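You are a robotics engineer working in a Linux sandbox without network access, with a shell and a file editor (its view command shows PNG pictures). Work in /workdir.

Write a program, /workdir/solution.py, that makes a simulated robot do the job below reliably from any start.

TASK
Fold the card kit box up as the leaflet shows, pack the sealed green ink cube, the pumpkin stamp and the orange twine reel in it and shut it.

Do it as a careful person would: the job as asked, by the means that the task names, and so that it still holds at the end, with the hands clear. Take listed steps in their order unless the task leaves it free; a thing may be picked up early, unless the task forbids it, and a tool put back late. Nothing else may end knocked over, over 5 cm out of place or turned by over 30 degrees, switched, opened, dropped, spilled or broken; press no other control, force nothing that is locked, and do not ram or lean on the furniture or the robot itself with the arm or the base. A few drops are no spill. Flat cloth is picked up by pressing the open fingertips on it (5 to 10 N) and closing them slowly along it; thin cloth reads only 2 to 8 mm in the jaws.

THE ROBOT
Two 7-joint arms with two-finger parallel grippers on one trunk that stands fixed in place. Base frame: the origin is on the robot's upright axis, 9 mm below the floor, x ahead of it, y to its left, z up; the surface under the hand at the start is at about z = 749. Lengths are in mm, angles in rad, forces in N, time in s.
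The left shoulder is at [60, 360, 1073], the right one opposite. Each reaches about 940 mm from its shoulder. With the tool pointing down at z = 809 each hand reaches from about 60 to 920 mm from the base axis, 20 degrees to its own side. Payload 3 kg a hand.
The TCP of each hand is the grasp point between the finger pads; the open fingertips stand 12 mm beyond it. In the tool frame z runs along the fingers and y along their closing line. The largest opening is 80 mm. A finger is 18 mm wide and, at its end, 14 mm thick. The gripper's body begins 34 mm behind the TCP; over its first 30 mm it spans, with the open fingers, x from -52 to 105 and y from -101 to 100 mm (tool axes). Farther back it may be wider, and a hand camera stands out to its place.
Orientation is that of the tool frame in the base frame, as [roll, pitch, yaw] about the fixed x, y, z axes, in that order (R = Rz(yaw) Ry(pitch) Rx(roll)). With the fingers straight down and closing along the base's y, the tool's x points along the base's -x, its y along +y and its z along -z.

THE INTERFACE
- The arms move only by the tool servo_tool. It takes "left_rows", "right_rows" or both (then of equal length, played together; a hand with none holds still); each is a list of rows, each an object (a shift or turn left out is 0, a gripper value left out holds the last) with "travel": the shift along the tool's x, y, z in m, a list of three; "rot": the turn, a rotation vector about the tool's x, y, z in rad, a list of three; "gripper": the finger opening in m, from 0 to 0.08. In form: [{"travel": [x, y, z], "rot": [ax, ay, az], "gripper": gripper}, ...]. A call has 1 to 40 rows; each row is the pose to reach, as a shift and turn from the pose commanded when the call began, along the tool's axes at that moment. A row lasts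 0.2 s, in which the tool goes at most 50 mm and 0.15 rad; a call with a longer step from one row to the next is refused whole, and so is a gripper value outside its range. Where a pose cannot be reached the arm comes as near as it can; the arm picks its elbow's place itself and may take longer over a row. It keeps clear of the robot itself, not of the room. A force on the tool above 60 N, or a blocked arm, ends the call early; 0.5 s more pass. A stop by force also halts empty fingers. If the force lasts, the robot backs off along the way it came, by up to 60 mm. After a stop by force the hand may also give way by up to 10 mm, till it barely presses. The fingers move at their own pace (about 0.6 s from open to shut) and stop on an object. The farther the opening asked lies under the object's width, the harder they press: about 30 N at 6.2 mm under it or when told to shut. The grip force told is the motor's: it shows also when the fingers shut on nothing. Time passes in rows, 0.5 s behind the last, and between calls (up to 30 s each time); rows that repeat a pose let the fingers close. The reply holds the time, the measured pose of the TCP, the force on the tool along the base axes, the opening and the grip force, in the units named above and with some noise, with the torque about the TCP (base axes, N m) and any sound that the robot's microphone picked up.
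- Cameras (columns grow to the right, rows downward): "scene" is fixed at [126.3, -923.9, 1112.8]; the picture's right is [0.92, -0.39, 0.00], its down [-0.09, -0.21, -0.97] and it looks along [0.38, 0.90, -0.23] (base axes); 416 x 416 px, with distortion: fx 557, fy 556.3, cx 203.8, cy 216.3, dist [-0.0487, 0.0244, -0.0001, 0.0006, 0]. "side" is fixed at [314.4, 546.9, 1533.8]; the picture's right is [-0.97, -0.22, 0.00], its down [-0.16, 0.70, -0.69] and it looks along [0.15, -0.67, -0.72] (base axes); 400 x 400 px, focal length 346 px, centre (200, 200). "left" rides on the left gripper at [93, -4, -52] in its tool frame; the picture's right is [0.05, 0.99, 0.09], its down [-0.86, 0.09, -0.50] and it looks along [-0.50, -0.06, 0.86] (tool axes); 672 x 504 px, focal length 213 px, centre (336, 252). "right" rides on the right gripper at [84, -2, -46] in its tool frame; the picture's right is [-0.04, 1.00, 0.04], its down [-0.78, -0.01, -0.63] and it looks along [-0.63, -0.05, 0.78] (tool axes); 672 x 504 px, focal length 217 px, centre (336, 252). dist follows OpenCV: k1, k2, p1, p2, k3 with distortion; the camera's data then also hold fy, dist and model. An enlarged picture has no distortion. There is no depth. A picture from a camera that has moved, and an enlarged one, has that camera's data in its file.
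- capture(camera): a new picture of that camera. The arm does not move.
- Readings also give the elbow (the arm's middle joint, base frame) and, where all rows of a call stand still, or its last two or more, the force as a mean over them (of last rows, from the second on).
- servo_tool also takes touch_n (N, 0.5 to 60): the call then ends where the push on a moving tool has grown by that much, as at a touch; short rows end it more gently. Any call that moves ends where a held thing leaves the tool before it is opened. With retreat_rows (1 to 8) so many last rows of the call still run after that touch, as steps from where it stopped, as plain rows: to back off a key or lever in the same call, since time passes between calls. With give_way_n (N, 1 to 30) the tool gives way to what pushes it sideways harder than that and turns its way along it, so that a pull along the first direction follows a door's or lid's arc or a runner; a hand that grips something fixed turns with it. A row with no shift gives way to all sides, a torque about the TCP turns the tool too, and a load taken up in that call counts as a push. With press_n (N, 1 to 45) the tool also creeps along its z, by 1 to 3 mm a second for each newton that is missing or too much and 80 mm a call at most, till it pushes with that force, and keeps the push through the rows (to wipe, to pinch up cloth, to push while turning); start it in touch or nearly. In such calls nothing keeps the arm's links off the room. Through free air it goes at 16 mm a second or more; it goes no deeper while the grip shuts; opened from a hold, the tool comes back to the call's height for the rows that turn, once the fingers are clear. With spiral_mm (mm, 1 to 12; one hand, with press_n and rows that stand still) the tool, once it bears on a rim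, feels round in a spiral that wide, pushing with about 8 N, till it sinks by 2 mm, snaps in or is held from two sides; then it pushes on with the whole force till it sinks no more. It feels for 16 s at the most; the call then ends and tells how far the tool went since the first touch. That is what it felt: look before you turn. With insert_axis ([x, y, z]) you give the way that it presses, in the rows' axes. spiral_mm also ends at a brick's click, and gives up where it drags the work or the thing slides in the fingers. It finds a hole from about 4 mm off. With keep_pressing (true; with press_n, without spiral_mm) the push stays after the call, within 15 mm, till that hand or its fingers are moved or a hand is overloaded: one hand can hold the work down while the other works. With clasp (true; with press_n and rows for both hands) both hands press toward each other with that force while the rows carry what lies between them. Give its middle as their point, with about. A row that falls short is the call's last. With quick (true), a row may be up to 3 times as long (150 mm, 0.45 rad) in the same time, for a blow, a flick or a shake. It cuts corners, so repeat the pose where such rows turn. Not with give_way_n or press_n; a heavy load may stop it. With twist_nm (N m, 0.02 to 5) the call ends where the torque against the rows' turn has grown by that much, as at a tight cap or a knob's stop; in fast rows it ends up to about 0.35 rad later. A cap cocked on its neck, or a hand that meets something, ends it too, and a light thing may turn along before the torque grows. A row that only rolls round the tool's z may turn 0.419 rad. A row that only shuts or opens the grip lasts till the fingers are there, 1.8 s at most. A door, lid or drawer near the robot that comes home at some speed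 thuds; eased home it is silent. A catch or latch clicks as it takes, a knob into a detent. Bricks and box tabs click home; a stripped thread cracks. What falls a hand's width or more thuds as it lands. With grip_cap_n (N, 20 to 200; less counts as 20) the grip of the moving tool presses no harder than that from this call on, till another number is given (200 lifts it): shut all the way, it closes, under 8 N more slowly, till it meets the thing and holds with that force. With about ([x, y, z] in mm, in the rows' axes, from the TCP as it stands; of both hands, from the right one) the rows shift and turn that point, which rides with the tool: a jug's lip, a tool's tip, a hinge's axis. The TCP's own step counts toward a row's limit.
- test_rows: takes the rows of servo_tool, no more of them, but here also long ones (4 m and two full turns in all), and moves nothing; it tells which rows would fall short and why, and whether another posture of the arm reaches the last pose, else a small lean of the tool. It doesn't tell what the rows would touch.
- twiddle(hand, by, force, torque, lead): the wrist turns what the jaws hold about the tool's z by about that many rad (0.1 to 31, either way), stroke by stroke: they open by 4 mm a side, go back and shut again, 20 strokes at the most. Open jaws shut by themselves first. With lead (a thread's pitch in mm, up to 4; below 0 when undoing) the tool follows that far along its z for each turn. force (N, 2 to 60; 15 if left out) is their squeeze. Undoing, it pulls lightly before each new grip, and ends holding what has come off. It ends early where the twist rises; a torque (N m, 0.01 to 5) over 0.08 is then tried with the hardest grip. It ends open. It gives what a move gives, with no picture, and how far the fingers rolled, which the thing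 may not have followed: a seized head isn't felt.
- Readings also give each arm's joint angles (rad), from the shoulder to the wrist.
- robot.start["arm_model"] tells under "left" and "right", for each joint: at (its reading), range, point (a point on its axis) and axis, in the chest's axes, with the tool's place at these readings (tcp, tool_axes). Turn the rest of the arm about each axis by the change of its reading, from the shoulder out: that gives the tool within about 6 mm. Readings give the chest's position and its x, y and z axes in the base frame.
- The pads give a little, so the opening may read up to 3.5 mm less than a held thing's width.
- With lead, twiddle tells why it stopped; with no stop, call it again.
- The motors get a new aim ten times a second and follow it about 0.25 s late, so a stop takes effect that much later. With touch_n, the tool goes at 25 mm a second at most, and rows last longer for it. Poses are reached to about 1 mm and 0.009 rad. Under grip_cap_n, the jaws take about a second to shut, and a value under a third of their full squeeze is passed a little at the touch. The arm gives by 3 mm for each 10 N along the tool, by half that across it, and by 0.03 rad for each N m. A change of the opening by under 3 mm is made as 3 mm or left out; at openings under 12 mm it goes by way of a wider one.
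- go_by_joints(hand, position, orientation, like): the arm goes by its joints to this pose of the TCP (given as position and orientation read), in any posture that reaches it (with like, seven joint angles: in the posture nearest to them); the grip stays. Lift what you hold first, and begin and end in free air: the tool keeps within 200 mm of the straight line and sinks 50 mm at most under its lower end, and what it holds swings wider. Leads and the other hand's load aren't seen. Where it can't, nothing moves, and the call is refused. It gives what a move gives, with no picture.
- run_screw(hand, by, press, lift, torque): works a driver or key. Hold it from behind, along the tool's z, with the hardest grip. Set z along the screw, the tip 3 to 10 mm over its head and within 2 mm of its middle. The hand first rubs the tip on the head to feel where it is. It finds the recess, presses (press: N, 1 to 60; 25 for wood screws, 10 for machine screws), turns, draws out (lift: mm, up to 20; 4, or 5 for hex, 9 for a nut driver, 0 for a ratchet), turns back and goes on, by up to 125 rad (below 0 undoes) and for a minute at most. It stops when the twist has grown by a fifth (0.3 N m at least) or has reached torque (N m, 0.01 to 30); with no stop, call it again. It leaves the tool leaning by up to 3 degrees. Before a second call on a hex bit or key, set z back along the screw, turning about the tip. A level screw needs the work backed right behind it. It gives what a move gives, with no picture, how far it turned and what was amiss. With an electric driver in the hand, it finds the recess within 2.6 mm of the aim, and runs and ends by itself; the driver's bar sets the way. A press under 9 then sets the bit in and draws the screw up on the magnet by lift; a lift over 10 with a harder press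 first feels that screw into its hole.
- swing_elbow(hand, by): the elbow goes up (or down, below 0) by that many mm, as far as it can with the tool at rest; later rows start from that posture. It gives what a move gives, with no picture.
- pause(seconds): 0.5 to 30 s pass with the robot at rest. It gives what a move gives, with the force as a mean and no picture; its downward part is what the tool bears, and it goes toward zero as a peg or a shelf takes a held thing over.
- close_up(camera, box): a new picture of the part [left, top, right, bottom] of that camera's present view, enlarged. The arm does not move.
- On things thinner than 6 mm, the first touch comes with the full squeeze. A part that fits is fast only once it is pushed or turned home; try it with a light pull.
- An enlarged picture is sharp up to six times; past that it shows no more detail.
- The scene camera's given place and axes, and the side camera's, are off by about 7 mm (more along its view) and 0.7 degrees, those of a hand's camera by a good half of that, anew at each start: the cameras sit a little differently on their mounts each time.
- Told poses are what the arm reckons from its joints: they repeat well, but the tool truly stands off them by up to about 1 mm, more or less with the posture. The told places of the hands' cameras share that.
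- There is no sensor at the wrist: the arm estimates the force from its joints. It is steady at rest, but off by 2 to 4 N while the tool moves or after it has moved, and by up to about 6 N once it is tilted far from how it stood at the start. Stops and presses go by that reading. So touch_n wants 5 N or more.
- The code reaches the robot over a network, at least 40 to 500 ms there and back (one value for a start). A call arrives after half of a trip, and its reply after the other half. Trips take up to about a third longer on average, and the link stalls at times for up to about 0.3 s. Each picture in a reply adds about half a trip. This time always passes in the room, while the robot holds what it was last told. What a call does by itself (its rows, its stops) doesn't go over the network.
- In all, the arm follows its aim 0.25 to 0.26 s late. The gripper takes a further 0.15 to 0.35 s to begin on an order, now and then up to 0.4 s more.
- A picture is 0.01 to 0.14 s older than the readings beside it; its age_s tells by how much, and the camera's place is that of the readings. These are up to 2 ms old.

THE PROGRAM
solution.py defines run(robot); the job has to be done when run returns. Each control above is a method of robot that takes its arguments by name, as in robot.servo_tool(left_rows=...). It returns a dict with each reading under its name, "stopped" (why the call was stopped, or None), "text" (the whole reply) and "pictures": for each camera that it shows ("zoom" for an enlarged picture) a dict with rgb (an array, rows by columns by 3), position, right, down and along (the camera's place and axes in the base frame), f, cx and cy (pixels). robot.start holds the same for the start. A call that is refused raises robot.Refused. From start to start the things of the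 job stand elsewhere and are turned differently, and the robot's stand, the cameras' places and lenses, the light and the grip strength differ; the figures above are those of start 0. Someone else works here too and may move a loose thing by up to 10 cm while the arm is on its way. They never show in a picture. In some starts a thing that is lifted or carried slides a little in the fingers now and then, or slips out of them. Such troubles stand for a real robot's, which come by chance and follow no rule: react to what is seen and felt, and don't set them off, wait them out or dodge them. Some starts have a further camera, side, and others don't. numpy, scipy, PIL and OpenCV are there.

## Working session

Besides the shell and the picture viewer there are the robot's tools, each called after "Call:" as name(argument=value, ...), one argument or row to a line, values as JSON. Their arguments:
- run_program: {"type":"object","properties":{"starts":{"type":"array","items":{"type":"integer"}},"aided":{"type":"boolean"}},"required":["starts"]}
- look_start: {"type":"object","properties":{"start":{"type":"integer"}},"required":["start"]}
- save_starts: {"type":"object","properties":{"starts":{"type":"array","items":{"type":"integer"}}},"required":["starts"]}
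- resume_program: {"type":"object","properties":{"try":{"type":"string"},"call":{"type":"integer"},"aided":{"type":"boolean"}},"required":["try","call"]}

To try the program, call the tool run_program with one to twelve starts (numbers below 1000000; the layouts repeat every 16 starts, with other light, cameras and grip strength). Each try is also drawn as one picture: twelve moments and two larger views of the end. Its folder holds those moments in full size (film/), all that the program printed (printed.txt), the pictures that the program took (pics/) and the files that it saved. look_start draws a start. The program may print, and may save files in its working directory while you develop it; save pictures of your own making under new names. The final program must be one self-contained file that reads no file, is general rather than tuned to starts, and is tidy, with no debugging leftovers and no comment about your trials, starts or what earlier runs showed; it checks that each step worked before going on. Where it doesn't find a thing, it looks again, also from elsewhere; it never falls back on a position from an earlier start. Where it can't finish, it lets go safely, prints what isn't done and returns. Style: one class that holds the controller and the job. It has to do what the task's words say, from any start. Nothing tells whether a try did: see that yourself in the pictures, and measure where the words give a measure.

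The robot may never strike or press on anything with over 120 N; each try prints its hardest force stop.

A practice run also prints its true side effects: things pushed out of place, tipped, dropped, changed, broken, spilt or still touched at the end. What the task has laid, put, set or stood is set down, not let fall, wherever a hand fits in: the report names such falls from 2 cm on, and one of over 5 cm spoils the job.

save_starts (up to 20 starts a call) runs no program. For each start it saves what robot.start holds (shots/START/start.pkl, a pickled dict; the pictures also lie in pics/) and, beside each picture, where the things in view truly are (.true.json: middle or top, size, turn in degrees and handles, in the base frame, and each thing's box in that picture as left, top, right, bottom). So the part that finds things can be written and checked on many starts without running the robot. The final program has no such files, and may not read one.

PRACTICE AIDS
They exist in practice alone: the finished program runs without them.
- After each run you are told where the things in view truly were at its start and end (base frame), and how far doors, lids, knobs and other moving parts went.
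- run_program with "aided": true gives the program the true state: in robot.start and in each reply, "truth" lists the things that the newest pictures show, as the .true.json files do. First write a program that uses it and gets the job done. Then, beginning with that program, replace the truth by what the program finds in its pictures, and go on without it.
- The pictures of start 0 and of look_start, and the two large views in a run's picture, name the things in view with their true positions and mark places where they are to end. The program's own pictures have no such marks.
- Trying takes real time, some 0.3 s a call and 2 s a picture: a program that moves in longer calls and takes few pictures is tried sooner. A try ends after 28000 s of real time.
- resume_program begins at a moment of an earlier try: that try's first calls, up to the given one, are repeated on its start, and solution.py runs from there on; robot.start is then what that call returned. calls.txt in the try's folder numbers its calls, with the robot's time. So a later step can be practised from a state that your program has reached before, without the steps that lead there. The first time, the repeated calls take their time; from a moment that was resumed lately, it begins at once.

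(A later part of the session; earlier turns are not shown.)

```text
truly, parts that move: card kit box left side turns from 90 (shut) to 0 (open) degrees: 0 at the start, 0 to 117.3 on the way, 88.9 at the end; card kit box left front ear turns from 90 (shut) to 0 (open) degrees: -0 at the start, -0 to 113.9 on the way, 89.5 at the end; card kit box left back ear turns from 90 (shut) to 0 (open) degrees: 0 at the start, 0 to 161.2 on the way, 90 at the end; card kit box front wall turns from 90 (shut) to 0 (open) degrees: -0 at the start, -0 to 90.8 on the way, 89.3 at the end; card kit box wall top turns from 90 (shut) to 0 (open) degrees: -0 at the start, -0 to 98.3 on the way, 81.5 at the end; card kit box inner wall turns from 90 (shut) to 0 (open) degrees: 0 at the start, -10.3 to 108.2 on the way, 97.4 at the end; card kit box back wall turns from 90 (shut) to 0 (open) degrees: -0 at the start, -0.3 to 90.8 on the way, 90.6 at the end; card kit box right side turns from 90 (shut) to 0 (open) degrees: 0 at the start, 0 to 114 on the way, 88.9 at the end
The box is folded, packed and shut.

start 143: the program ran to its end; ended at 900 s after 565 calls; force stops 0; side effects: none; picture: runs/090_start143/film.png
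truly, at the start (base frame, mm): card kit box middle [494.0, 188.0, 747.0], turned -109.0 degrees; sealed green ink cube middle [606.0, -89.0, 760.0], turned -26.0 degrees; card kit box inside top [496.0, 188.0, 749.0], turned -109.0 degrees; pumpkin stamp middle [545.0, -109.0, 762.0], turned 109.0 degrees; orange twine reel middle [487.0, -180.0, 763.0], turned 60.0 degrees; kit goods tray middle [559.0, -119.0, 752.0], turned -51.0 degrees; card kit box left side middle [526.0, 280.0, 747.0], turned to 0.0 degrees (shut 90.0, open 0.0); card kit box left back ear middle [607.0, 252.0, 747.0], turned to 0.0 degrees (shut 90.0, open 0.0); card kit box left front ear middle [441.0, 309.0, 747.0], turned to -0.0 degrees (shut 90.0, open 0.0); card kit box left lid wing middle [685.0, 215.0, 747.0], turned to 0.0 degrees (shut 90.0, open 0.0); card kit box right back ear middle [544.0, 69.0, 747.0], turned to 0.0 degrees (shut 90.0, open 0.0); card kit box right lid wing middle [628.0, 50.0, 747.0], turned to 0.0 degrees (shut 90.0, open 0.0); card kit box back wall middle [576.0, 160.0, 747.0], turned to -0.0 degrees (shut 90.0, open 0.0); card kit box front wall middle [411.0, 217.0, 747.0], turned to -0.0 degrees (shut 90.0, open 0.0); card kit box right side middle [462.0, 96.0, 747.0], turned to 0.0 degrees (shut 90.0, open 0.0); card kit box wall top middle [389.0, 224.0, 747.0], turned to -0.0 degrees (shut 90.0, open 0.0)
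truly, at the end (base frame, mm): card kit box middle [524.0, 130.0, 747.0], turned 0.0 degrees; sealed green ink cube middle [523.0, 154.0, 759.0], turned -1.0 degrees; card kit box inside top [524.0, 132.0, 749.0], turned 0.0 degrees; pumpkin stamp middle [485.0, 123.0, 761.0], turned 176.0 degrees; orange twine reel middle [561.0, 92.0, 762.0], turned 18.0 degrees; card kit box wall top middle [524.0, 67.0, 789.0], turned to 87.0 degrees (shut 90.0, open 0.0); card kit box lid flap middle [524.0, 253.0, 895.0], turned to 91.9 degrees (shut 90.0, open 0.0); card kit box front wall middle [524.0, 64.0, 768.0], turned to 89.3 degrees (shut 90.0, open 0.0); card kit box inner wall middle [524.0, 71.0, 768.0], turned to 92.0 degrees (shut 90.0, open 0.0); card kit box right front ear middle [575.0, 67.0, 768.0], turned to 89.5 degrees (shut 90.0, open 0.0); card kit box left front ear middle [473.0, 67.0, 768.0], turned to 89.5 degrees (shut 90.0, open 0.0); card kit box lid middle [524.0, 248.0, 833.0], turned to 29.8 degrees (shut 90.0, open 0.0); card kit box right side middle [601.0, 130.0, 768.0], turned to 89.0 degrees (shut 90.0, open 0.0); card kit box left side middle [447.0, 131.0, 768.0], turned to 89.0 degrees (shut 90.0, open 0.0); card kit box left lid wing middle [442.0, 238.0, 839.0], turned to 50.4 degrees (shut 90.0, open 0.0); card kit box right lid wing middle [605.0, 237.0, 839.0], turned to 53.1 degrees (shut 90.0, open 0.0)
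truly, parts that move: card kit box left side turns from 90 (shut) to 0 (open) degrees: 0 at the start, 0 to 118.4 on the way, 89 at the end; card kit box left back ear turns from 90 (shut) to 0 (open) degrees: 0 at the start, 0 to 163.2 on the way, 86.7 at the end; card kit box left front ear turns from 90 (shut) to 0 (open) degrees: -0 at the start, -0 to 114.3 on the way, 89.5 at the end; card kit box left lid wing turns from 90 (shut) to 0 (open) degrees: 0 at the start, 0 to 92.9 on the way, 50.4 at the end; card kit box right back ear turns from 90 (shut) to 0 (open) degrees: 0 at the start, 0 to 160.9 on the way, 85.5 at the end; card kit box right lid wing turns from 90 (shut) to 0 (open) degrees: 0 at the start, 0 to 97.1 on the way, 53.1 at the end; card kit box back wall turns from 90 (shut) to 0 (open) degrees: -0 at the start, -0.3 to 91.6 on the way, 41.1 at the end; card kit box front wall turns from 90 (shut) to 0 (open) degrees: -0 at the start, -0.1 to 90.8 on the way, 89.3 at the end
fold_side: the near side stands at 6 degrees
fold_front: the front wall is not between the fingers
shut: the flap came down on the front wall
shut: the box does not look as it should
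shut: the box does not look as it should
shut: the box does not look as it should
shut: the box does not look as it should
shut: the box does not look as it should
shut: the box does not look as it should
shut: the box does not look as it should
Not done: shutting the box.

start 144: the program ran to its end; ended at 735 s after 439 calls; force stops 0; side effects: none; picture: runs/090_start144/film.png
truly, at the start (base frame, mm): card kit box middle [541.0, -25.0, 750.0], turned 88.0 degrees; sealed green ink cube middle [331.0, -232.0, 762.0], turned -106.0 degrees; card kit box inside top [539.0, -25.0, 752.0], turned 88.0 degrees; pumpkin stamp middle [395.0, -218.0, 765.0], turned 114.0 degrees; orange twine reel middle [465.0, -275.0, 766.0], turned -67.0 degrees; kit goods tray middle [404.0, -236.0, 754.0], turned 66.0 degrees; card kit box right lid wing middle [372.0, 68.0, 750.0], turned to 0.0 degrees (shut 90.0, open 0.0); card kit box right back ear middle [458.0, 75.0, 750.0], turned to 0.0 degrees (shut 90.0, open 0.0); card kit box left back ear middle [451.0, -119.0, 750.0], turned to 0.0 degrees (shut 90.0, open 0.0); card kit box lid middle [372.0, -19.0, 750.0], turned to -0.0 degrees (shut 90.0, open 0.0); card kit box back wall middle [454.0, -22.0, 750.0], turned to -0.0 degrees (shut 90.0, open 0.0); card kit box left side middle [537.0, -122.0, 750.0], turned to 0.0 degrees (shut 90.0, open 0.0); card kit box left lid wing middle [366.0, -106.0, 750.0], turned to 0.0 degrees (shut 90.0, open 0.0); card kit box lid flap middle [294.0, -16.0, 750.0], turned to 0.0 degrees (shut 90.0, open 0.0); card kit box right side middle [544.0, 72.0, 750.0], turned to 0.0 degrees (shut 90.0, open 0.0); card kit box left front ear middle [626.0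, -126.0, 750.0], turned to -0.0 degrees (shut 90.0, open 0.0)
truly, at the end (base frame, mm): card kit box middle [527.0, 128.0, 750.0], turned -9.0 degrees; sealed green ink cube middle [529.0, 154.0, 761.0], turned -99.0 degrees; card kit box inside top [527.0, 129.0, 752.0], turned -9.0 degrees; pumpkin stamp middle [489.0, 124.0, 764.0], turned 170.0 degrees; orange twine reel middle [564.0, 115.0, 765.0], turned -144.0 degrees; card kit box wall top middle [517.0, 65.0, 792.0], turned to 81.5 degrees (shut 90.0, open 0.0); card kit box lid flap middle [518.0, 73.0, 773.0], turned to 91.8 degrees (shut 90.0, open 0.0); card kit box inner wall middle [517.0, 69.0, 772.0], turned to 97.4 degrees (shut 90.0, open 0.0); card kit box front wall middle [516.0, 62.0, 771.0], turned to 89.3 degrees (shut 90.0, open 0.0); card kit box lid middle [528.0, 133.0, 790.0], turned to 91.5 degrees (shut 90.0, open 0.0); card kit box left front ear middle [466.0, 74.0, 771.0], turned to 89.5 degrees (shut 90.0, open 0.0); card kit box right front ear middle [567.0, 57.0, 771.0], turned to 89.5 degrees (shut 90.0, open 0.0); card kit box left lid wing middle [456.0, 143.0, 775.0], turned to 87.1 degrees (shut 90.0, open 0.0); card kit box right lid wing middle [599.0, 119.0, 775.0], turned to 87.1 degrees (shut 90.0, open 0.0); card kit box left side middle [451.0, 140.0, 771.0], turned to 89.1 degrees (shut 90.0, open 0.0); card kit box right side middle [603.0, 115.0, 771.0], turned to 89.1 degrees (shut 90.0, open 0.0)
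truly, parts that move: card kit box right lid wing turns from 90 (shut) to 0 (open) degrees: 0 at the start, 0 to 92 on the way, 87.1 at the end; card kit box right back ear turns from 90 (shut) to 0 (open) degrees: 0 at the start, 0 to 163.3 on the way, 91.2 at the end; card kit box left back ear turns from 90 (shut) to 0 (open) degrees: 0 at the start, 0 to 160.9 on the way, 91.2 at the end; card kit box lid turns from 90 (shut) to 0 (open) degrees: -0 at the start, -0 to 91.5 on the way, 91.5 at the end; card kit box back wall turns from 90 (shut) to 0 (open) degrees: -0 at the start, -0.3 to 90.8 on the way, 89.5 at the end; card kit box left side turns from 90 (shut) to 0 (open) degrees: 0 at the start, 0 to 118.4 on the way, 89.1 at the end; card kit box left lid wing turns from 90 (shut) to 0 (open) degrees: 0 at the start, -0.1 to 88.6 on the way, 87.1 at the end; card kit box lid flap turns from 90 (shut) to 0 (open) degrees: 0 at the start, -3.5 to 170.7 on the way, 91.8 at the end
The box is folded, packed and shut.

start 145: the program ran to its end; ended at 729 s after 425 calls; force stops 0; side effects: none; picture: runs/090_start145/film.png
truly, at the start (base frame, mm): card kit box middle [438.0, 200.0, 737.0], turned 0.0 degrees; sealed green ink cube middle [403.0, -104.0, 750.0], turned -125.0 degrees; card kit box inside top [438.0, 202.0, 738.0], turned 0.0 degrees; pumpkin stamp middle [492.0, -105.0, 751.0], turned 155.0 degrees; orange twine reel middle [568.0, -84.0, 752.0], turned -177.0 degrees; card kit box right back ear middle [535.0, 286.0, 737.0], turned to 0.0 degrees (shut 90.0, open 0.0); card kit box right side middle [535.0, 199.0, 737.0], turned to 0.0 degrees (shut 90.0, open 0.0); kit goods tray middle [489.0,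 -88.0, 741.0], turned -98.0 degrees; card kit box right lid wing middle [526.0, 371.0, 737.0], turned to 0.0 degrees (shut 90.0, open 0.0); card kit box back wall middle [438.0, 287.0, 737.0], turned to -0.0 degrees (shut 90.0, open 0.0); card kit box right front ear middle [535.0, 111.0, 737.0], turned to -0.0 degrees (shut 90.0, open 0.0); kit box leaflet middle [839.0, 225.0, 868.0], turned -72.0 degrees; card kit box lid middle [439.0, 369.0, 737.0], turned to -0.0 degrees (shut 90.0, open 0.0); card kit box front wall middle [438.0, 113.0, 737.0], turned to -0.0 degrees (shut 90.0, open 0.0); card kit box wall top middle [438.0, 89.0, 737.0], turned to -0.0 degrees (shut 90.0, open 0.0); card kit box inner wall middle [437.0, 65.0, 737.0], turned to 0.0 degrees (shut 90.0, open 0.0)
truly, at the end (base frame, mm): card kit box middle [481.0, 135.0, 737.0], turned -7.0 degrees; sealed green ink cube middle [486.0, 160.0, 749.0], turned -96.0 degrees; card kit box inside top [481.0, 136.0, 738.0], turned -7.0 degrees; pumpkin stamp middle [439.0, 130.0, 750.0], turned 172.0 degrees; orange twine reel middle [519.0, 117.0, 751.0], turned 127.0 degrees; card kit box wall top middle [473.0, 72.0, 779.0], turned to 80.8 degrees (shut 90.0, open 0.0); card kit box lid flap middle [474.0, 79.0, 762.0], turned to 91.9 degrees (shut 90.0, open 0.0); card kit box inner wall middle [473.0, 75.0, 759.0], turned to 98.0 degrees (shut 90.0, open 0.0); card kit box front wall middle [472.0, 68.0, 758.0], turned to 89.3 degrees (shut 90.0, open 0.0); card kit box lid middle [482.0, 139.0, 778.0], turned to 89.4 degrees (shut 90.0, open 0.0); card kit box right front ear middle [524.0, 65.0, 758.0], turned to 89.5 degrees (shut 90.0, open 0.0); card kit box left front ear middle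 [422.0, 78.0, 758.0], turned to 89.5 degrees (shut 90.0, open 0.0); card kit box right lid wing middle [554.0, 127.0, 763.0], turned to 87.0 degrees (shut 90.0, open 0.0); card kit box left lid wing middle [409.0, 146.0, 763.0], turned to 87.0 degrees (shut 90.0, open 0.0); card kit box right side middle [557.0, 125.0, 758.0], turned to 88.9 degrees (shut 90.0, open 0.0); card kit box left side middle [405.0, 145.0, 758.0], turned to 88.9 degrees (shut 90.0, open 0.0)
truly, parts that move: card kit box right back ear turns from 90 (shut) to 0 (open) degrees: 0 at the start, 0 to 163.5 on the way, 90.3 at the end; card kit box right side turns from 90 (shut) to 0 (open) degrees: 0 at the start, 0 to 118.4 on the way, 88.9 at the end; card kit box right lid wing turns from 90 (shut) to 0 (open) degrees: 0 at the start, 0 to 92.4 on the way, 87 at the end; card kit box back wall turns from 90 (shut) to 0 (open) degrees: -0 at the start, -0.3 to 91.1 on the way, 90.6 at the end; card kit box right front ear turns from 90 (shut) to 0 (open) degrees: -0 at the start, -0 to 116.5 on the way, 89.5 at the end; card kit box lid turns from 90 (shut) to 0 (open) degrees: -0 at the start, -2.5 to 89.4 on the way, 89.4 at the end; card kit box front wall turns from 90 (shut) to 0 (open) degrees: -0 at the start, -0 to 90.8 on the way, 89.3 at the end; card kit box wall top turns from 90 (shut) to 0 (open) degrees: -0 at the start, -0 to 98.2 on the way, 80.8 at the end
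The box is folded, packed and shut.

start 148: the program ran to its end; ended at 798 s after 449 calls; force stops 0; side effects: none; picture: runs/090_start148/film.png
truly, at the start (base frame, mm): card kit box middle [537.0, 111.0, 732.0], turned 101.0 degrees; sealed green ink cube middle [485.0, -103.0, 746.0], turned -83.0 degrees; card kit box inside top [535.0, 110.0, 733.0], turned 101.0 degrees; pumpkin stamp middle [493.0, -178.0, 746.0], turned -174.0 degrees; orange twine reel middle [526.0, -268.0, 747.0], turned -63.0 degrees; kit goods tray middle [502.0, -188.0, 736.0], turned 13.0 degrees; card kit box right front ear middle [605.0, 223.0, 732.0], turned to -0.0 degrees (shut 90.0, open 0.0); card kit box right side middle [518.0, 206.0, 732.0], turned to 0.0 degrees (shut 90.0, open 0.0); card kit box front wall middle [623.0, 128.0, 732.0], turned to -0.0 degrees (shut 90.0, open 0.0); card kit box wall top middle [646.0, 132.0, 732.0], turned to -0.0 degrees (shut 90.0, open 0.0); card kit box inner wall middle [669.0, 137.0, 732.0], turned to -0.0 degrees (shut 90.0, open 0.0); card kit box right back ear middle [433.0, 189.0, 732.0], turned to 0.0 degrees (shut 90.0, open 0.0); card kit box back wall middle [452.0, 94.0, 732.0], turned to -0.0 degrees (shut 90.0, open 0.0); card kit box left front ear middle [643.0, 33.0, 732.0], turned to -0.0 degrees (shut 90.0, open 0.0); card kit box left side middle [556.0, 15.0, 732.0], turned to 0.0 degrees (shut 90.0, open 0.0); card kit box right lid wing middle [352.0, 163.0, 732.0], turned to 0.0 degrees (shut 90.0, open 0.0)
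truly, at the end (base frame, mm): card kit box middle [526.0, 140.0, 732.0], turned -8.0 degrees; sealed green ink cube middle [529.0, 165.0, 745.0], turned -97.0 degrees; card kit box inside top [526.0, 141.0, 733.0], turned -8.0 degrees; pumpkin stamp middle [483.0, 133.0, 745.0], turned 172.0 degrees; orange twine reel middle [565.0, 127.0, 746.0], turned -134.0 degrees; card kit box wall top middle [517.0, 77.0, 773.0], turned to 80.7 degrees (shut 90.0, open 0.0); card kit box lid flap middle [518.0, 83.0, 759.0], turned to 91.8 degrees (shut 90.0, open 0.0); card kit box inner wall middle [518.0, 80.0, 754.0], turned to 98.2 degrees (shut 90.0, open 0.0); card kit box front wall middle [517.0, 73.0, 752.0], turned to 89.3 degrees (shut 90.0, open 0.0); card kit box lid middle [526.0, 144.0, 774.0], turned to 88.5 degrees (shut 90.0, open 0.0); card kit box left front ear middle [466.0, 84.0, 753.0], turned to 89.5 degrees (shut 90.0, open 0.0); card kit box right front ear middle [568.0, 70.0, 753.0], turned to 89.5 degrees (shut 90.0, open 0.0); card kit box left lid wing middle [454.0, 151.0, 759.0], turned to 87.0 degrees (shut 90.0, open 0.0); card kit box right lid wing middle [598.0, 131.0, 759.0], turned to 87.0 degrees (shut 90.0, open 0.0); card kit box left side middle [450.0, 150.0, 752.0], turned to 88.8 degrees (shut 90.0, open 0.0); card kit box right side middle [602.0, 129.0, 752.0], turned to 88.8 degrees (shut 90.0, open 0.0)
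truly, parts that move: card kit box right front ear turns from 90 (shut) to 0 (open) degrees: -0 at the start, -0 to 110.7 on the way, 89.5 at the end; card kit box right side turns from 90 (shut) to 0 (open) degrees: 0 at the start, 0 to 115.8 on the way, 88.8 at the end; card kit box front wall turns from 90 (shut) to 0 (open) degrees: -0 at the start, -0 to 90.8 on the way, 89.3 at the end; card kit box wall top turns from 90 (shut) to 0 (open) degrees: -0 at the start, -0 to 97.9 on the way, 80.7 at the end; card kit box inner wall turns from 90 (shut) to 0 (open) degrees: -0 at the start, -9.6 to 108 on the way, 98.2 at the end; card kit box right back ear turns from 90 (shut) to 0 (open) degrees: 0 at the start, 0 to 162.9 on the way, 90.1 at the end; card kit box back wall turns from 90 (shut) to 0 (open) degrees: -0 at the start, -0.7 to 90.7 on the way, 90.6 at the end; card kit box left front ear turns from 90 (shut) to 0 (open) degrees: -0 at the start, -0 to 114.1 on the way, 89.5 at the end
The box is folded, packed and shut.

start 149: the program ran to its end; ended at 839 s after 444 calls; force stops 0; side effects: none; picture: runs/090_start149/film.png
truly, at the start (base frame, mm): card kit box middle [417.0, 222.0, 749.0], turned -45.0 degrees; sealed green ink cube middle [459.0, -82.0, 762.0], turned 81.0 degrees; card kit box inside top [418.0, 223.0, 751.0], turned -45.0 degrees; pumpkin stamp middle [539.0, -85.0, 764.0], turned -140.0 degrees; orange twine reel middle [580.0, -126.0, 766.0], turned 133.0 degrees; card kit box back wall middle [478.0, 284.0, 749.0], turned to -0.0 degrees (shut 90.0, open 0.0); card kit box right back ear middle [547.0, 215.0, 749.0], turned to 0.0 degrees (shut 90.0, open 0.0); card kit box lid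 middle [536.0, 342.0, 749.0], turned to -0.0 degrees (shut 90.0, open 0.0); card kit box right lid wing middle [600.0, 282.0, 749.0], turned to 0.0 degrees (shut 90.0, open 0.0); card kit box right side middle [486.0, 153.0, 749.0], turned to 0.0 degrees (shut 90.0, open 0.0); card kit box left back ear middle [409.0, 351.0, 749.0], turned to 0.0 degrees (shut 90.0, open 0.0); card kit box left lid wing middle [476.0, 405.0, 749.0], turned to 0.0 degrees (shut 90.0, open 0.0); card kit box lid flap middle [591.0, 397.0, 749.0], turned to 0.0 degrees (shut 90.0, open 0.0); card kit box left side middle [348.0, 290.0, 749.0], turned to 0.0 degrees (shut 90.0, open 0.0); card kit box front wall middle [355.0, 160.0, 749.0], turned to -0.0 degrees (shut 90.0, open 0.0); card kit box right front ear middle [423.0, 90.0, 749.0], turned to -0.0 degrees (shut 90.0, open 0.0)
truly, at the end (base frame, mm): card kit box middle [526.0, 139.0, 749.0], turned -5.0 degrees; sealed green ink cube middle [528.0, 165.0, 761.0], turned 85.0 degrees; card kit box inside top [526.0, 140.0, 751.0], turned -5.0 degrees; pumpkin stamp middle [487.0, 132.0, 763.0], turned -97.0 degrees; orange twine reel middle [562.0, 128.0, 765.0], turned 76.0 degrees; card kit box wall top middle [520.0, 75.0, 791.0], turned to 80.0 degrees (shut 90.0, open 0.0); card kit box lid flap middle [521.0, 83.0, 776.0], turned to 92.3 degrees (shut 90.0, open 0.0); card kit box inner wall middle [521.0, 79.0, 771.0], turned to 98.9 degrees (shut 90.0, open 0.0); card kit box front wall middle [520.0, 72.0, 770.0], turned to 89.4 degrees (shut 90.0, open 0.0); card kit box lid middle [526.0, 144.0, 792.0], turned to 89.6 degrees (shut 90.0, open 0.0); card kit box right front ear middle [571.0, 71.0, 771.0], turned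 to 89.5 degrees (shut 90.0, open 0.0); card kit box left front ear middle [469.0, 80.0, 771.0], turned to 89.5 degrees (shut 90.0, open 0.0); card kit box right lid wing middle [599.0, 135.0, 776.0], turned to 87.0 degrees (shut 90.0, open 0.0); card kit box left lid wing middle [454.0, 148.0, 776.0], turned to 87.0 degrees (shut 90.0, open 0.0); card kit box right side middle [602.0, 132.0, 770.0], turned to 88.7 degrees (shut 90.0, open 0.0); card kit box left side middle [449.0, 145.0, 770.0], turned to 88.8 degrees (shut 90.0, open 0.0)
truly, parts that move: card kit box back wall turns from 90 (shut) to 0 (open) degrees: -0 at the start, -0.3 to 90.7 on the way, 89.4 at the end; card kit box right back ear turns from 90 (shut) to 0 (open) degrees: 0 at the start, 0 to 163.3 on the way, 91.2 at the end; card kit box lid turns from 90 (shut) to 0 (open) degrees: -0 at the start, -0 to 89.6 on the way, 89.6 at the end; card kit box right lid wing turns from 90 (shut) to 0 (open) degrees: 0 at the start, 0 to 90.2 on the way, 87 at the end; card kit box right side turns from 90 (shut) to 0 (open) degrees: 0 at the start, 0 to 113.7 on the way, 88.7 at the end; card kit box left back ear turns from 90 (shut) to 0 (open) degrees: 0 at the start, 0 to 161.4 on the way, 91.2 at the end; card kit box left lid wing turns from 90 (shut) to 0 (open) degrees: 0 at the start, -0.1 to 92.1 on the way, 87 at the end; card kit box lid flap turns from 90 (shut) to 0 (open) degrees: 0 at the start, -3.3 to 170.6 on the way, 92.3 at the end
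pack: the ink cube is no longer where it was seen
The box is folded, packed and shut.

start 151: the program ran to its end; ended at 771 s after 401 calls; force stops 0; side effects: none; picture: runs/090_start151/film.png
truly, at the start (base frame, mm): card kit box middle [606.0, 121.0, 734.0], turned 53.0 degrees; sealed green ink cube middle [575.0, -110.0, 748.0], turned -85.0 degrees; card kit box inside top [604.0, 122.0, 735.0], turned 53.0 degrees; pumpkin stamp middle [515.0, -134.0, 749.0], turned -27.0 degrees; orange twine reel middle [437.0, -148.0, 750.0], turned 137.0 degrees; card kit box right back ear middle [594.0, 251.0, 734.0], turned to 0.0 degrees (shut 90.0, open 0.0); card kit box right side middle [664.0, 199.0, 734.0], turned to 0.0 degrees (shut 90.0, open 0.0); card kit box back wall middle [536.0, 174.0, 734.0], turned to -0.0 degrees (shut 90.0, open 0.0); card kit box right lid wing middle [520.0, 294.0, 734.0], turned to 0.0 degrees (shut 90.0, open 0.0); kit goods tray middle [528.0, -145.0, 738.0], turned -72.0 degrees; card kit box lid middle [470.0, 223.0, 734.0], turned to -0.0 degrees (shut 90.0, open 0.0); card kit box right front ear middle [735.0, 146.0, 734.0], turned to -0.0 degrees (shut 90.0, open 0.0); card kit box front wall middle [676.0, 69.0, 734.0], turned to -0.0 degrees (shut 90.0, open 0.0); card kit box left back ear middle [478.0, 95.0, 734.0], turned to 0.0 degrees (shut 90.0, open 0.0); card kit box left side middle [548.0, 43.0, 734.0], turned to 0.0 degrees (shut 90.0, open 0.0); card kit box lid flap middle [408.0, 269.0, 734.0], turned to 0.0 degrees (shut 90.0, open 0.0)
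truly, at the end (base frame, mm): card kit box middle [525.0, 133.0, 734.0], turned -9.0 degrees; sealed green ink cube middle [528.0, 159.0, 746.0], turned -98.0 degrees; card kit box inside top [525.0, 134.0, 735.0], turned -9.0 degrees; pumpkin stamp middle [482.0, 127.0, 747.0], turned -9.0 degrees; orange twine reel middle [561.0, 119.0, 749.0], turned 64.0 degrees; card kit box wall top middle [516.0, 70.0, 775.0], turned to 81.2 degrees (shut 90.0, open 0.0); card kit box lid flap middle [517.0, 79.0, 759.0], turned to 92.5 degrees (shut 90.0, open 0.0); card kit box inner wall middle [516.0, 74.0, 756.0], turned to 97.7 degrees (shut 90.0, open 0.0); card kit box front wall middle [515.0, 66.0, 754.0], turned to 89.3 degrees (shut 90.0, open 0.0); card kit box lid middle [526.0, 139.0, 775.0], turned to 91.4 degrees (shut 90.0, open 0.0); card kit box left front ear middle [465.0, 78.0, 755.0], turned to 89.5 degrees (shut 90.0, open 0.0); card kit box right front ear middle [566.0, 62.0, 755.0], turned to 89.5 degrees (shut 90.0, open 0.0); card kit box left lid wing middle [454.0, 147.0, 760.0], turned to 87.0 degrees (shut 90.0, open 0.0); card kit box right lid wing middle [598.0, 125.0, 760.0], turned to 87.0 degrees (shut 90.0, open 0.0); card kit box left side middle [449.0, 144.0, 754.0], turned to 88.9 degrees (shut 90.0, open 0.0); card kit box right side middle [601.0, 121.0, 754.0], turned to 88.9 degrees (shut 90.0, open 0.0)
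truly, parts that move: card kit box right back ear turns from 90 (shut) to 0 (open) degrees: 0 at the start, 0 to 159.6 on the way, 90.9 at the end; card kit box right side turns from 90 (shut) to 0 (open) degrees: 0 at the start, 0 to 114.1 on the way, 88.9 at the end; card kit box back wall turns from 90 (shut) to 0 (open) degrees: -0 at the start, -0.3 to 91.2 on the way, 88.3 at the end; card kit box right lid wing turns from 90 (shut) to 0 (open) degrees: 0 at the start, 0 to 91.4 on the way, 87 at the end; card kit box lid turns from 90 (shut) to 0 (open) degrees: -0 at the start, -1.7 to 91.4 on the way, 91.4 at the end; card kit box right front ear turns from 90 (shut) to 0 (open) degrees: -0 at the start, -0 to 113.4 on the way, 89.5 at the end; card kit box front wall turns from 90 (shut) to 0 (open) degrees: -0 at the start, -0 to 90.9 on the way, 89.3 at the end; card kit box left back ear turns from 90 (shut) to 0 (open) degrees: 0 at the start, 0 to 164.2 on the way, 90.9 at the end
The box is folded, packed and shut.

start 152: the program ran to its end; ended at 842 s after 482 calls; force stops 0; side effects: none; picture: runs/090_start152/film.png
truly, at the start (base frame, mm): card kit box middle [489.0, 222.0, 734.0], turned 147.0 degrees; sealed green ink cube middle [346.0, -113.0, 748.0], turned 110.0 degrees; card kit box inside top [488.0, 221.0, 735.0], turned 147.0 degrees; pumpkin stamp middle [431.0, -100.0, 749.0], turned 163.0 degrees; orange twine reel middle [527.0, -76.0, 750.0], turned 121.0 degrees; card kit box front wall middle [536.0, 295.0, 734.0], turned to -0.0 degrees (shut 90.0, open 0.0); card kit box wall top middle [549.0, 315.0, 734.0], turned to -0.0 degrees (shut 90.0, open 0.0); card kit box inner wall middle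 [562.0, 335.0, 734.0], turned to 0.0 degrees (shut 90.0, open 0.0); card kit box right front ear middle [456.0, 349.0, 734.0], turned to -0.0 degrees (shut 90.0, open 0.0); card kit box left front ear middle [618.0, 244.0, 734.0], turned to -0.0 degrees (shut 90.0, open 0.0); kit goods tray middle [442.0, -103.0, 738.0], turned -77.0 degrees; card kit box right side middle [407.0, 275.0, 734.0], turned to 0.0 degrees (shut 90.0, open 0.0); card kit box left side middle [570.0, 169.0, 734.0], turned to 0.0 degrees (shut 90.0, open 0.0); card kit box back wall middle [441.0, 149.0, 734.0], turned to -0.0 degrees (shut 90.0, open 0.0); card kit box left lid wing middle [469.0, 30.0, 734.0], turned to 0.0 degrees (shut 90.0, open 0.0); card kit box right back ear middle [360.0, 202.0, 734.0], turned to 0.0 degrees (shut 90.0, open 0.0)
truly, at the end (base frame, mm): card kit box middle [506.0, 132.0, 734.0], turned -10.0 degrees; sealed green ink cube middle [508.0, 157.0, 747.0], turned 170.0 degrees; card kit box inside top [506.0, 133.0, 735.0], turned -10.0 degrees; pumpkin stamp middle [462.0, 136.0, 747.0], turned 169.0 degrees; orange twine reel middle [541.0, 123.0, 749.0], turned 28.0 degrees; card kit box wall top middle [494.0, 69.0, 776.0], turned to 78.1 degrees (shut 90.0, open 0.0); card kit box lid flap middle [496.0, 76.0, 758.0], turned to 91.5 degrees (shut 90.0, open 0.0); card kit box inner wall middle [495.0, 73.0, 756.0], turned to 100.7 degrees (shut 90.0, open 0.0); card kit box front wall middle [494.0, 66.0, 755.0], turned to 89.4 degrees (shut 90.0, open 0.0); card kit box lid middle [506.0, 136.0, 775.0], turned to 89.6 degrees (shut 90.0, open 0.0); card kit box left front ear middle [444.0, 78.0, 755.0], turned to 89.5 degrees (shut 90.0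, open 0.0); card kit box right front ear middle [545.0, 60.0, 755.0], turned to 89.5 degrees (shut 90.0, open 0.0); card kit box left lid wing middle [434.0, 147.0, 760.0], turned to 87.0 degrees (shut 90.0, open 0.0); card kit box right lid wing middle [578.0, 121.0, 760.0], turned to 87.1 degrees (shut 90.0, open 0.0); card kit box left side middle [430.0, 145.0, 755.0], turned to 88.9 degrees (shut 90.0, open 0.0); card kit box right side middle [581.0, 118.0, 755.0], turned to 88.9 degrees (shut 90.0, open 0.0)
truly, parts that move: card kit box front wall turns from 90 (shut) to 0 (open) degrees: -0 at the start, -0.1 to 90.8 on the way, 89.4 at the end; card kit box wall top turns from 90 (shut) to 0 (open) degrees: -0 at the start, -0 to 80.7 on the way, 78.1 at the end; card kit box inner wall turns from 90 (shut) to 0 (open) degrees: 0 at the start, -14 to 108.8 on the way, 100.7 at the end; card kit box right front ear turns from 90 (shut) to 0 (open) degrees: -0 at the start, -0 to 113 on the way, 89.5 at the end; card kit box left front ear turns from 90 (shut) to 0 (open) degrees: -0 at the start, -0 to 115.7 on the way, 89.5 at the end; card kit box right side turns from 90 (shut) to 0 (open) degrees: 0 at the start, 0 to 113.6 on the way, 88.9 at the end; card kit box left side turns from 90 (shut) to 0 (open) degrees: 0 at the start, 0 to 117.2 on the way, 88.9 at the end; card kit box back wall turns from 90 (shut) to 0 (open) degrees: -0 at the start, -0.3 to 90.8 on the way, 90.6 at the end
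fold_front: the front wall is not between the fingers
The box is folded, packed and shut.

start 153: the program ran to its end; ended at 849 s after 442 calls; force stops 0; side effects: none; picture: runs/090_start153/film.png
truly, at the start (base frame, mm): card kit box middle [621.0, 130.0, 736.0], turned -90.0 degrees; sealed green ink cube middle [604.0, -118.0, 748.0], turned -161.0 degrees; card kit box inside top [623.0, 130.0, 737.0], turned -90.0 degrees; pumpkin stamp middle [670.0, -144.0, 750.0], turned 156.0 degrees; orange twine reel middle [737.0, -171.0, 751.0], turned -106.0 degrees; card kit box left front ear middle [533.0, 228.0, 736.0], turned to -0.0 degrees (shut 90.0, open 0.0); card kit box inner wall middle [486.0, 131.0, 736.0], turned to 0.0 degrees (shut 90.0, open 0.0); card kit box wall top middle [510.0, 131.0, 736.0], turned to -0.0 degrees (shut 90.0, open 0.0); card kit box front wall middle [534.0, 131.0, 736.0], turned to -0.0 degrees (shut 90.0, open 0.0); card kit box left side middle [622.0, 227.0, 736.0], turned to 0.0 degrees (shut 90.0, open 0.0); card kit box right front ear middle [532.0, 34.0, 736.0], turned to -0.0 degrees (shut 90.0, open 0.0); card kit box right side middle [620.0, 33.0, 736.0], turned to 0.0 degrees (shut 90.0, open 0.0); card kit box left back ear middle [708.0, 227.0, 736.0], turned to 0.0 degrees (shut 90.0, open 0.0); card kit box back wall middle [708.0, 130.0, 736.0], turned to -0.0 degrees (shut 90.0, open 0.0); kit goods tray middle [661.0, -153.0, 740.0], turned 73.0 degrees; card kit box right back ear middle [707.0, 33.0, 736.0], turned to 0.0 degrees (shut 90.0, open 0.0)
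truly, at the end (base frame, mm): card kit box middle [544.0, 133.0, 736.0], turned -7.0 degrees; sealed green ink cube middle [547.0, 159.0, 747.0], turned -97.0 degrees; card kit box inside top [544.0, 134.0, 737.0], turned -7.0 degrees; pumpkin stamp middle [499.0, 126.0, 749.0], turned 171.0 degrees; orange twine reel middle [580.0, 121.0, 750.0], turned -166.0 degrees; card kit box wall top middle [536.0, 70.0, 777.0], turned to 82.1 degrees (shut 90.0, open 0.0); card kit box lid flap middle [537.0, 77.0, 762.0], turned to 92.1 degrees (shut 90.0, open 0.0); card kit box inner wall middle [536.0, 73.0, 757.0], turned to 96.8 degrees (shut 90.0, open 0.0); card kit box front wall middle [535.0, 66.0, 756.0], turned to 89.3 degrees (shut 90.0, open 0.0); card kit box lid middle [544.0, 137.0, 778.0], turned to 88.5 degrees (shut 90.0, open 0.0); card kit box left front ear middle [485.0, 76.0, 757.0], turned to 89.5 degrees (shut 90.0, open 0.0); card kit box right front ear middle [587.0, 63.0, 757.0], turned to 89.5 degrees (shut 90.0, open 0.0); card kit box left lid wing middle [472.0, 144.0, 762.0], turned to 87.0 degrees (shut 90.0, open 0.0); card kit box right lid wing middle [616.0, 125.0, 762.0], turned to 87.0 degrees (shut 90.0, open 0.0); card kit box left side middle [468.0, 142.0, 756.0], turned to 88.8 degrees (shut 90.0, open 0.0); card kit box right side middle [620.0, 123.0, 756.0], turned to 88.8 degrees (shut 90.0, open 0.0)
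truly, parts that move: card kit box left front ear turns from 90 (shut) to 0 (open) degrees: -0 at the start, -0 to 113.3 on the way, 89.5 at the end; card kit box inner wall turns from 90 (shut) to 0 (open) degrees: 0 at the start, -9.3 to 108.6 on the way, 96.8 at the end; card kit box wall top turns from 90 (shut) to 0 (open) degrees: -0 at the start, -0 to 98 on the way, 82.1 at the end; card kit box front wall turns from 90 (shut) to 0 (open) degrees: -0 at the start, -0 to 90.9 on the way, 89.3 at the end; card kit box left side turns from 90 (shut) to 0 (open) degrees: 0 at the start, 0 to 118.8 on the way, 88.8 at the end; card kit box right front ear turns from 90 (shut) to 0 (open) degrees: -0 at the start, -0 to 112.8 on the way, 89.5 at the end; card kit box right side turns from 90 (shut) to 0 (open) degrees: 0 at the start, 0 to 115.6 on the way, 88.8 at the end; card kit box left back ear turns from 90 (shut) to 0 (open) degrees: 0 at the start, 0 to 161.4 on the way, 90 at the end
The box is folded, packed and shut.

start 155: the program ran to its end; ended at 902 s after 496 calls; force stops 0; side effects: none; picture: runs/090_start155/film.png
truly, at the start (base frame, mm): card kit box middle [459.0, 304.0, 747.0], turned 37.0 degrees; sealed green ink cube middle [571.0, -87.0, 759.0], turned -88.0 degrees; card kit box inside top [458.0, 305.0, 748.0], turned 37.0 degrees; pumpkin stamp middle [568.0, 7.0, 761.0], turned 43.0 degrees; orange twine reel middle [512.0, 78.0, 761.0], turned 34.0 degrees; card kit box back wall middle [406.0, 373.0, 747.0], turned to -0.0 degrees (shut 90.0, open 0.0); kit goods tray middle [559.0, -2.0, 751.0], turned -162.0 degrees; card kit box right back ear middle [484.0, 432.0, 747.0], turned to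 0.0 degrees (shut 90.0, open 0.0); card kit box right side middle [537.0, 363.0, 747.0], turned to 0.0 degrees (shut 90.0, open 0.0); card kit box left back ear middle [330.0, 314.0, 747.0], turned to 0.0 degrees (shut 90.0, open 0.0); card kit box left side middle [382.0, 245.0, 747.0], turned to 0.0 degrees (shut 90.0, open 0.0); card kit box lid middle [356.0, 439.0, 747.0], turned to -0.0 degrees (shut 90.0, open 0.0); card kit box front wall middle [512.0, 235.0, 747.0], turned to -0.0 degrees (shut 90.0, open 0.0); card kit box right lid wing middle [424.0, 494.0, 747.0], turned to 0.0 degrees (shut 90.0, open 0.0); card kit box left lid wing middle [286.0, 388.0, 747.0], turned to 0.0 degrees (shut 90.0, open 0.0); card kit box wall top middle [527.0, 216.0, 747.0], turned to -0.0 degrees (shut 90.0, open 0.0)
truly, at the end (base frame, mm): card kit box middle [474.0, 227.0, 747.0], turned -9.0 degrees; sealed green ink cube middle [477.0, 251.0, 758.0], turned -99.0 degrees; card kit box inside top [474.0, 229.0, 748.0], turned -9.0 degrees; pumpkin stamp middle [431.0, 222.0, 760.0], turned -8.0 degrees; orange twine reel middle [509.0, 220.0, 760.0], turned -36.0 degrees; card kit box wall top middle [464.0, 164.0, 788.0], turned to 80.0 degrees (shut 90.0, open 0.0); card kit box lid flap middle [465.0, 173.0, 773.0], turned to 92.4 degrees (shut 90.0, open 0.0); card kit box inner wall middle [465.0, 168.0, 769.0], turned to 98.8 degrees (shut 90.0, open 0.0); card kit box front wall middle [463.0, 161.0, 767.0], turned to 89.4 degrees (shut 90.0, open 0.0); card kit box lid middle [475.0, 233.0, 788.0], turned to 91.2 degrees (shut 90.0, open 0.0); card kit box left front ear middle [413.0, 173.0, 768.0], turned to 89.5 degrees (shut 90.0, open 0.0); card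 kit box right front ear middle [515.0, 156.0, 768.0], turned to 89.5 degrees (shut 90.0, open 0.0); card kit box left lid wing middle [403.0, 242.0, 773.0], turned to 87.0 degrees (shut 90.0, open 0.0); card kit box right lid wing middle [547.0, 219.0, 773.0], turned to 87.0 degrees (shut 90.0, open 0.0); card kit box left side middle [398.0, 239.0, 767.0], turned to 88.8 degrees (shut 90.0, open 0.0); card kit box right side middle [550.0, 215.0, 767.0], turned to 88.8 degrees (shut 90.0, open 0.0)
truly, parts that move: card kit box back wall turns from 90 (shut) to 0 (open) degrees: -0 at the start, -0.3 to 90.8 on the way, 88.3 at the end; card kit box right back ear turns from 90 (shut) to 0 (open) degrees: 0 at the start, 0 to 161.3 on the way, 90.5 at the end; card kit box right side turns from 90 (shut) to 0 (open) degrees: 0 at the start, 0 to 114.9 on the way, 88.8 at the end; card kit box left back ear turns from 90 (shut) to 0 (open) degrees: 0 at the start, 0 to 163.2 on the way, 90.5 at the end; card kit box left side turns from 90 (shut) to 0 (open) degrees: 0 at the start, 0 to 118.7 on the way, 88.8 at the end; card kit box lid turns from 90 (shut) to 0 (open) degrees: -0 at the start, -0 to 91.2 on the way, 91.2 at the end; card kit box front wall turns from 90 (shut) to 0 (open) degrees: -0 at the start, -0 to 90.8 on the way, 89.4 at the end; card kit box right lid wing turns from 90 (shut) to 0 (open) degrees: 0 at the start, 0 to 91.5 on the way, 87 at the end
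fold_lid_rims: the near wing stands at 25 degrees
The box is folded, packed and shut.
```

```bash
cd /workdir && cmp solution.py tmp/final_090.py && echo same && ls runs/090_start143 && cat runs/090_start143/printed.txt | tail -30 && ls runs/090_start143/pics | tail -80 | grep png | tr '\n' ' ' && tail -70 runs/090_start143/calls.txt
```

```text
same
calls.txt
film
film.png
pics
printed.txt
solution.py
fold_side: the near side stands at 6 degrees
fold_front: the front wall is not between the fingers
shut: the flap came down on the front wall
shut: the box does not look as it should
shut: the box does not look as it should
shut: the box does not look as it should
shut: the box does not look as it should
shut: the box does not look as it should
shut: the box does not look as it should
shut: the box does not look as it should
Not done: shutting the box.
475_left.png 476_right.png 478_right.png 481_right.png 483_right.png 489_right.png 492_left.png 493_right.png 499_right.png 501_left.png 502_right.png 504_right.png 506_right.png 508_right.png 515_right.png 518_left.png 519_right.png 525_right.png 527_left.png 528_right.png 538_left.png 539_right.png 552_left.png 553_right.png 565_left.png 566_right.png 574_left.png 575_right.png 580_left.png 581_right.png 586_left.png 587_right.png 592_left.png 593_right.png 598_left.png 599_right.png 604_left.png 605_right.png 610_left.png 611_right.png 496 821.4 s servo_tool
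497 822.5 s servo_tool
498 823.7 s servo_tool
499 825.5 s servo_tool
500 827.3 s servo_tool
501 829.3 s servo_tool
502 831.8 s servo_tool
503 833.7 s go_by_joints
504 833.8 s capture
505 833.9 s capture
506 836.7 s servo_tool
507 837.9 s servo_tool
508 838.9 s servo_tool
509 840.8 s servo_tool
510 841.8 s servo_tool
511 843.4 s servo_tool
512 844.6 s servo_tool
513 845.5 s servo_tool
514 847.3 s servo_tool
515 848.9 s servo_tool
516 850.5 s servo_tool
517 850.5 s capture
518 850.7 s capture
519 855.4 s servo_tool
520 858.0 s servo_tool
521 860.1 s servo_tool
522 861.9 s servo_tool
523 862.9 s servo_tool
524 865.9 s servo_tool
525 866.0 s capture
526 866.1 s capture
527 867.9 s servo_tool
528 868.9 s servo_tool
529 869.9 s servo_tool
530 870.6 s servo_tool
531 870.7 s capture
532 870.9 s capture
533 872.8 s servo_tool
534 873.8 s servo_tool
535 874.8 s servo_tool
536 875.6 s servo_tool
537 875.8 s capture
538 875.9 s capture
539 877.9 s servo_tool
540 878.9 s servo_tool
541 879.9 s servo_tool
542 880.6 s servo_tool
543 880.7 s capture
544 880.9 s capture
545 882.9 s servo_tool
546 883.9 s servo_tool
547 884.8 s servo_tool
548 885.6 s servo_tool
549 885.7 s capture
550 885.9 s capture
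551 887.9 s servo_tool
552 888.9 s servo_tool
553 889.9 s servo_tool
554 890.7 s servo_tool
555 890.8 s capture
556 890.9 s capture
557 892.9 s servo_tool
558 893.9 s servo_tool
559 894.9 s servo_tool
560 895.8 s servo_tool
561 895.8 s capture
562 896.0 s capture
563 898.1 s servo_tool
564 899.1 s servo_tool
565 900.1 s servo_tool
```

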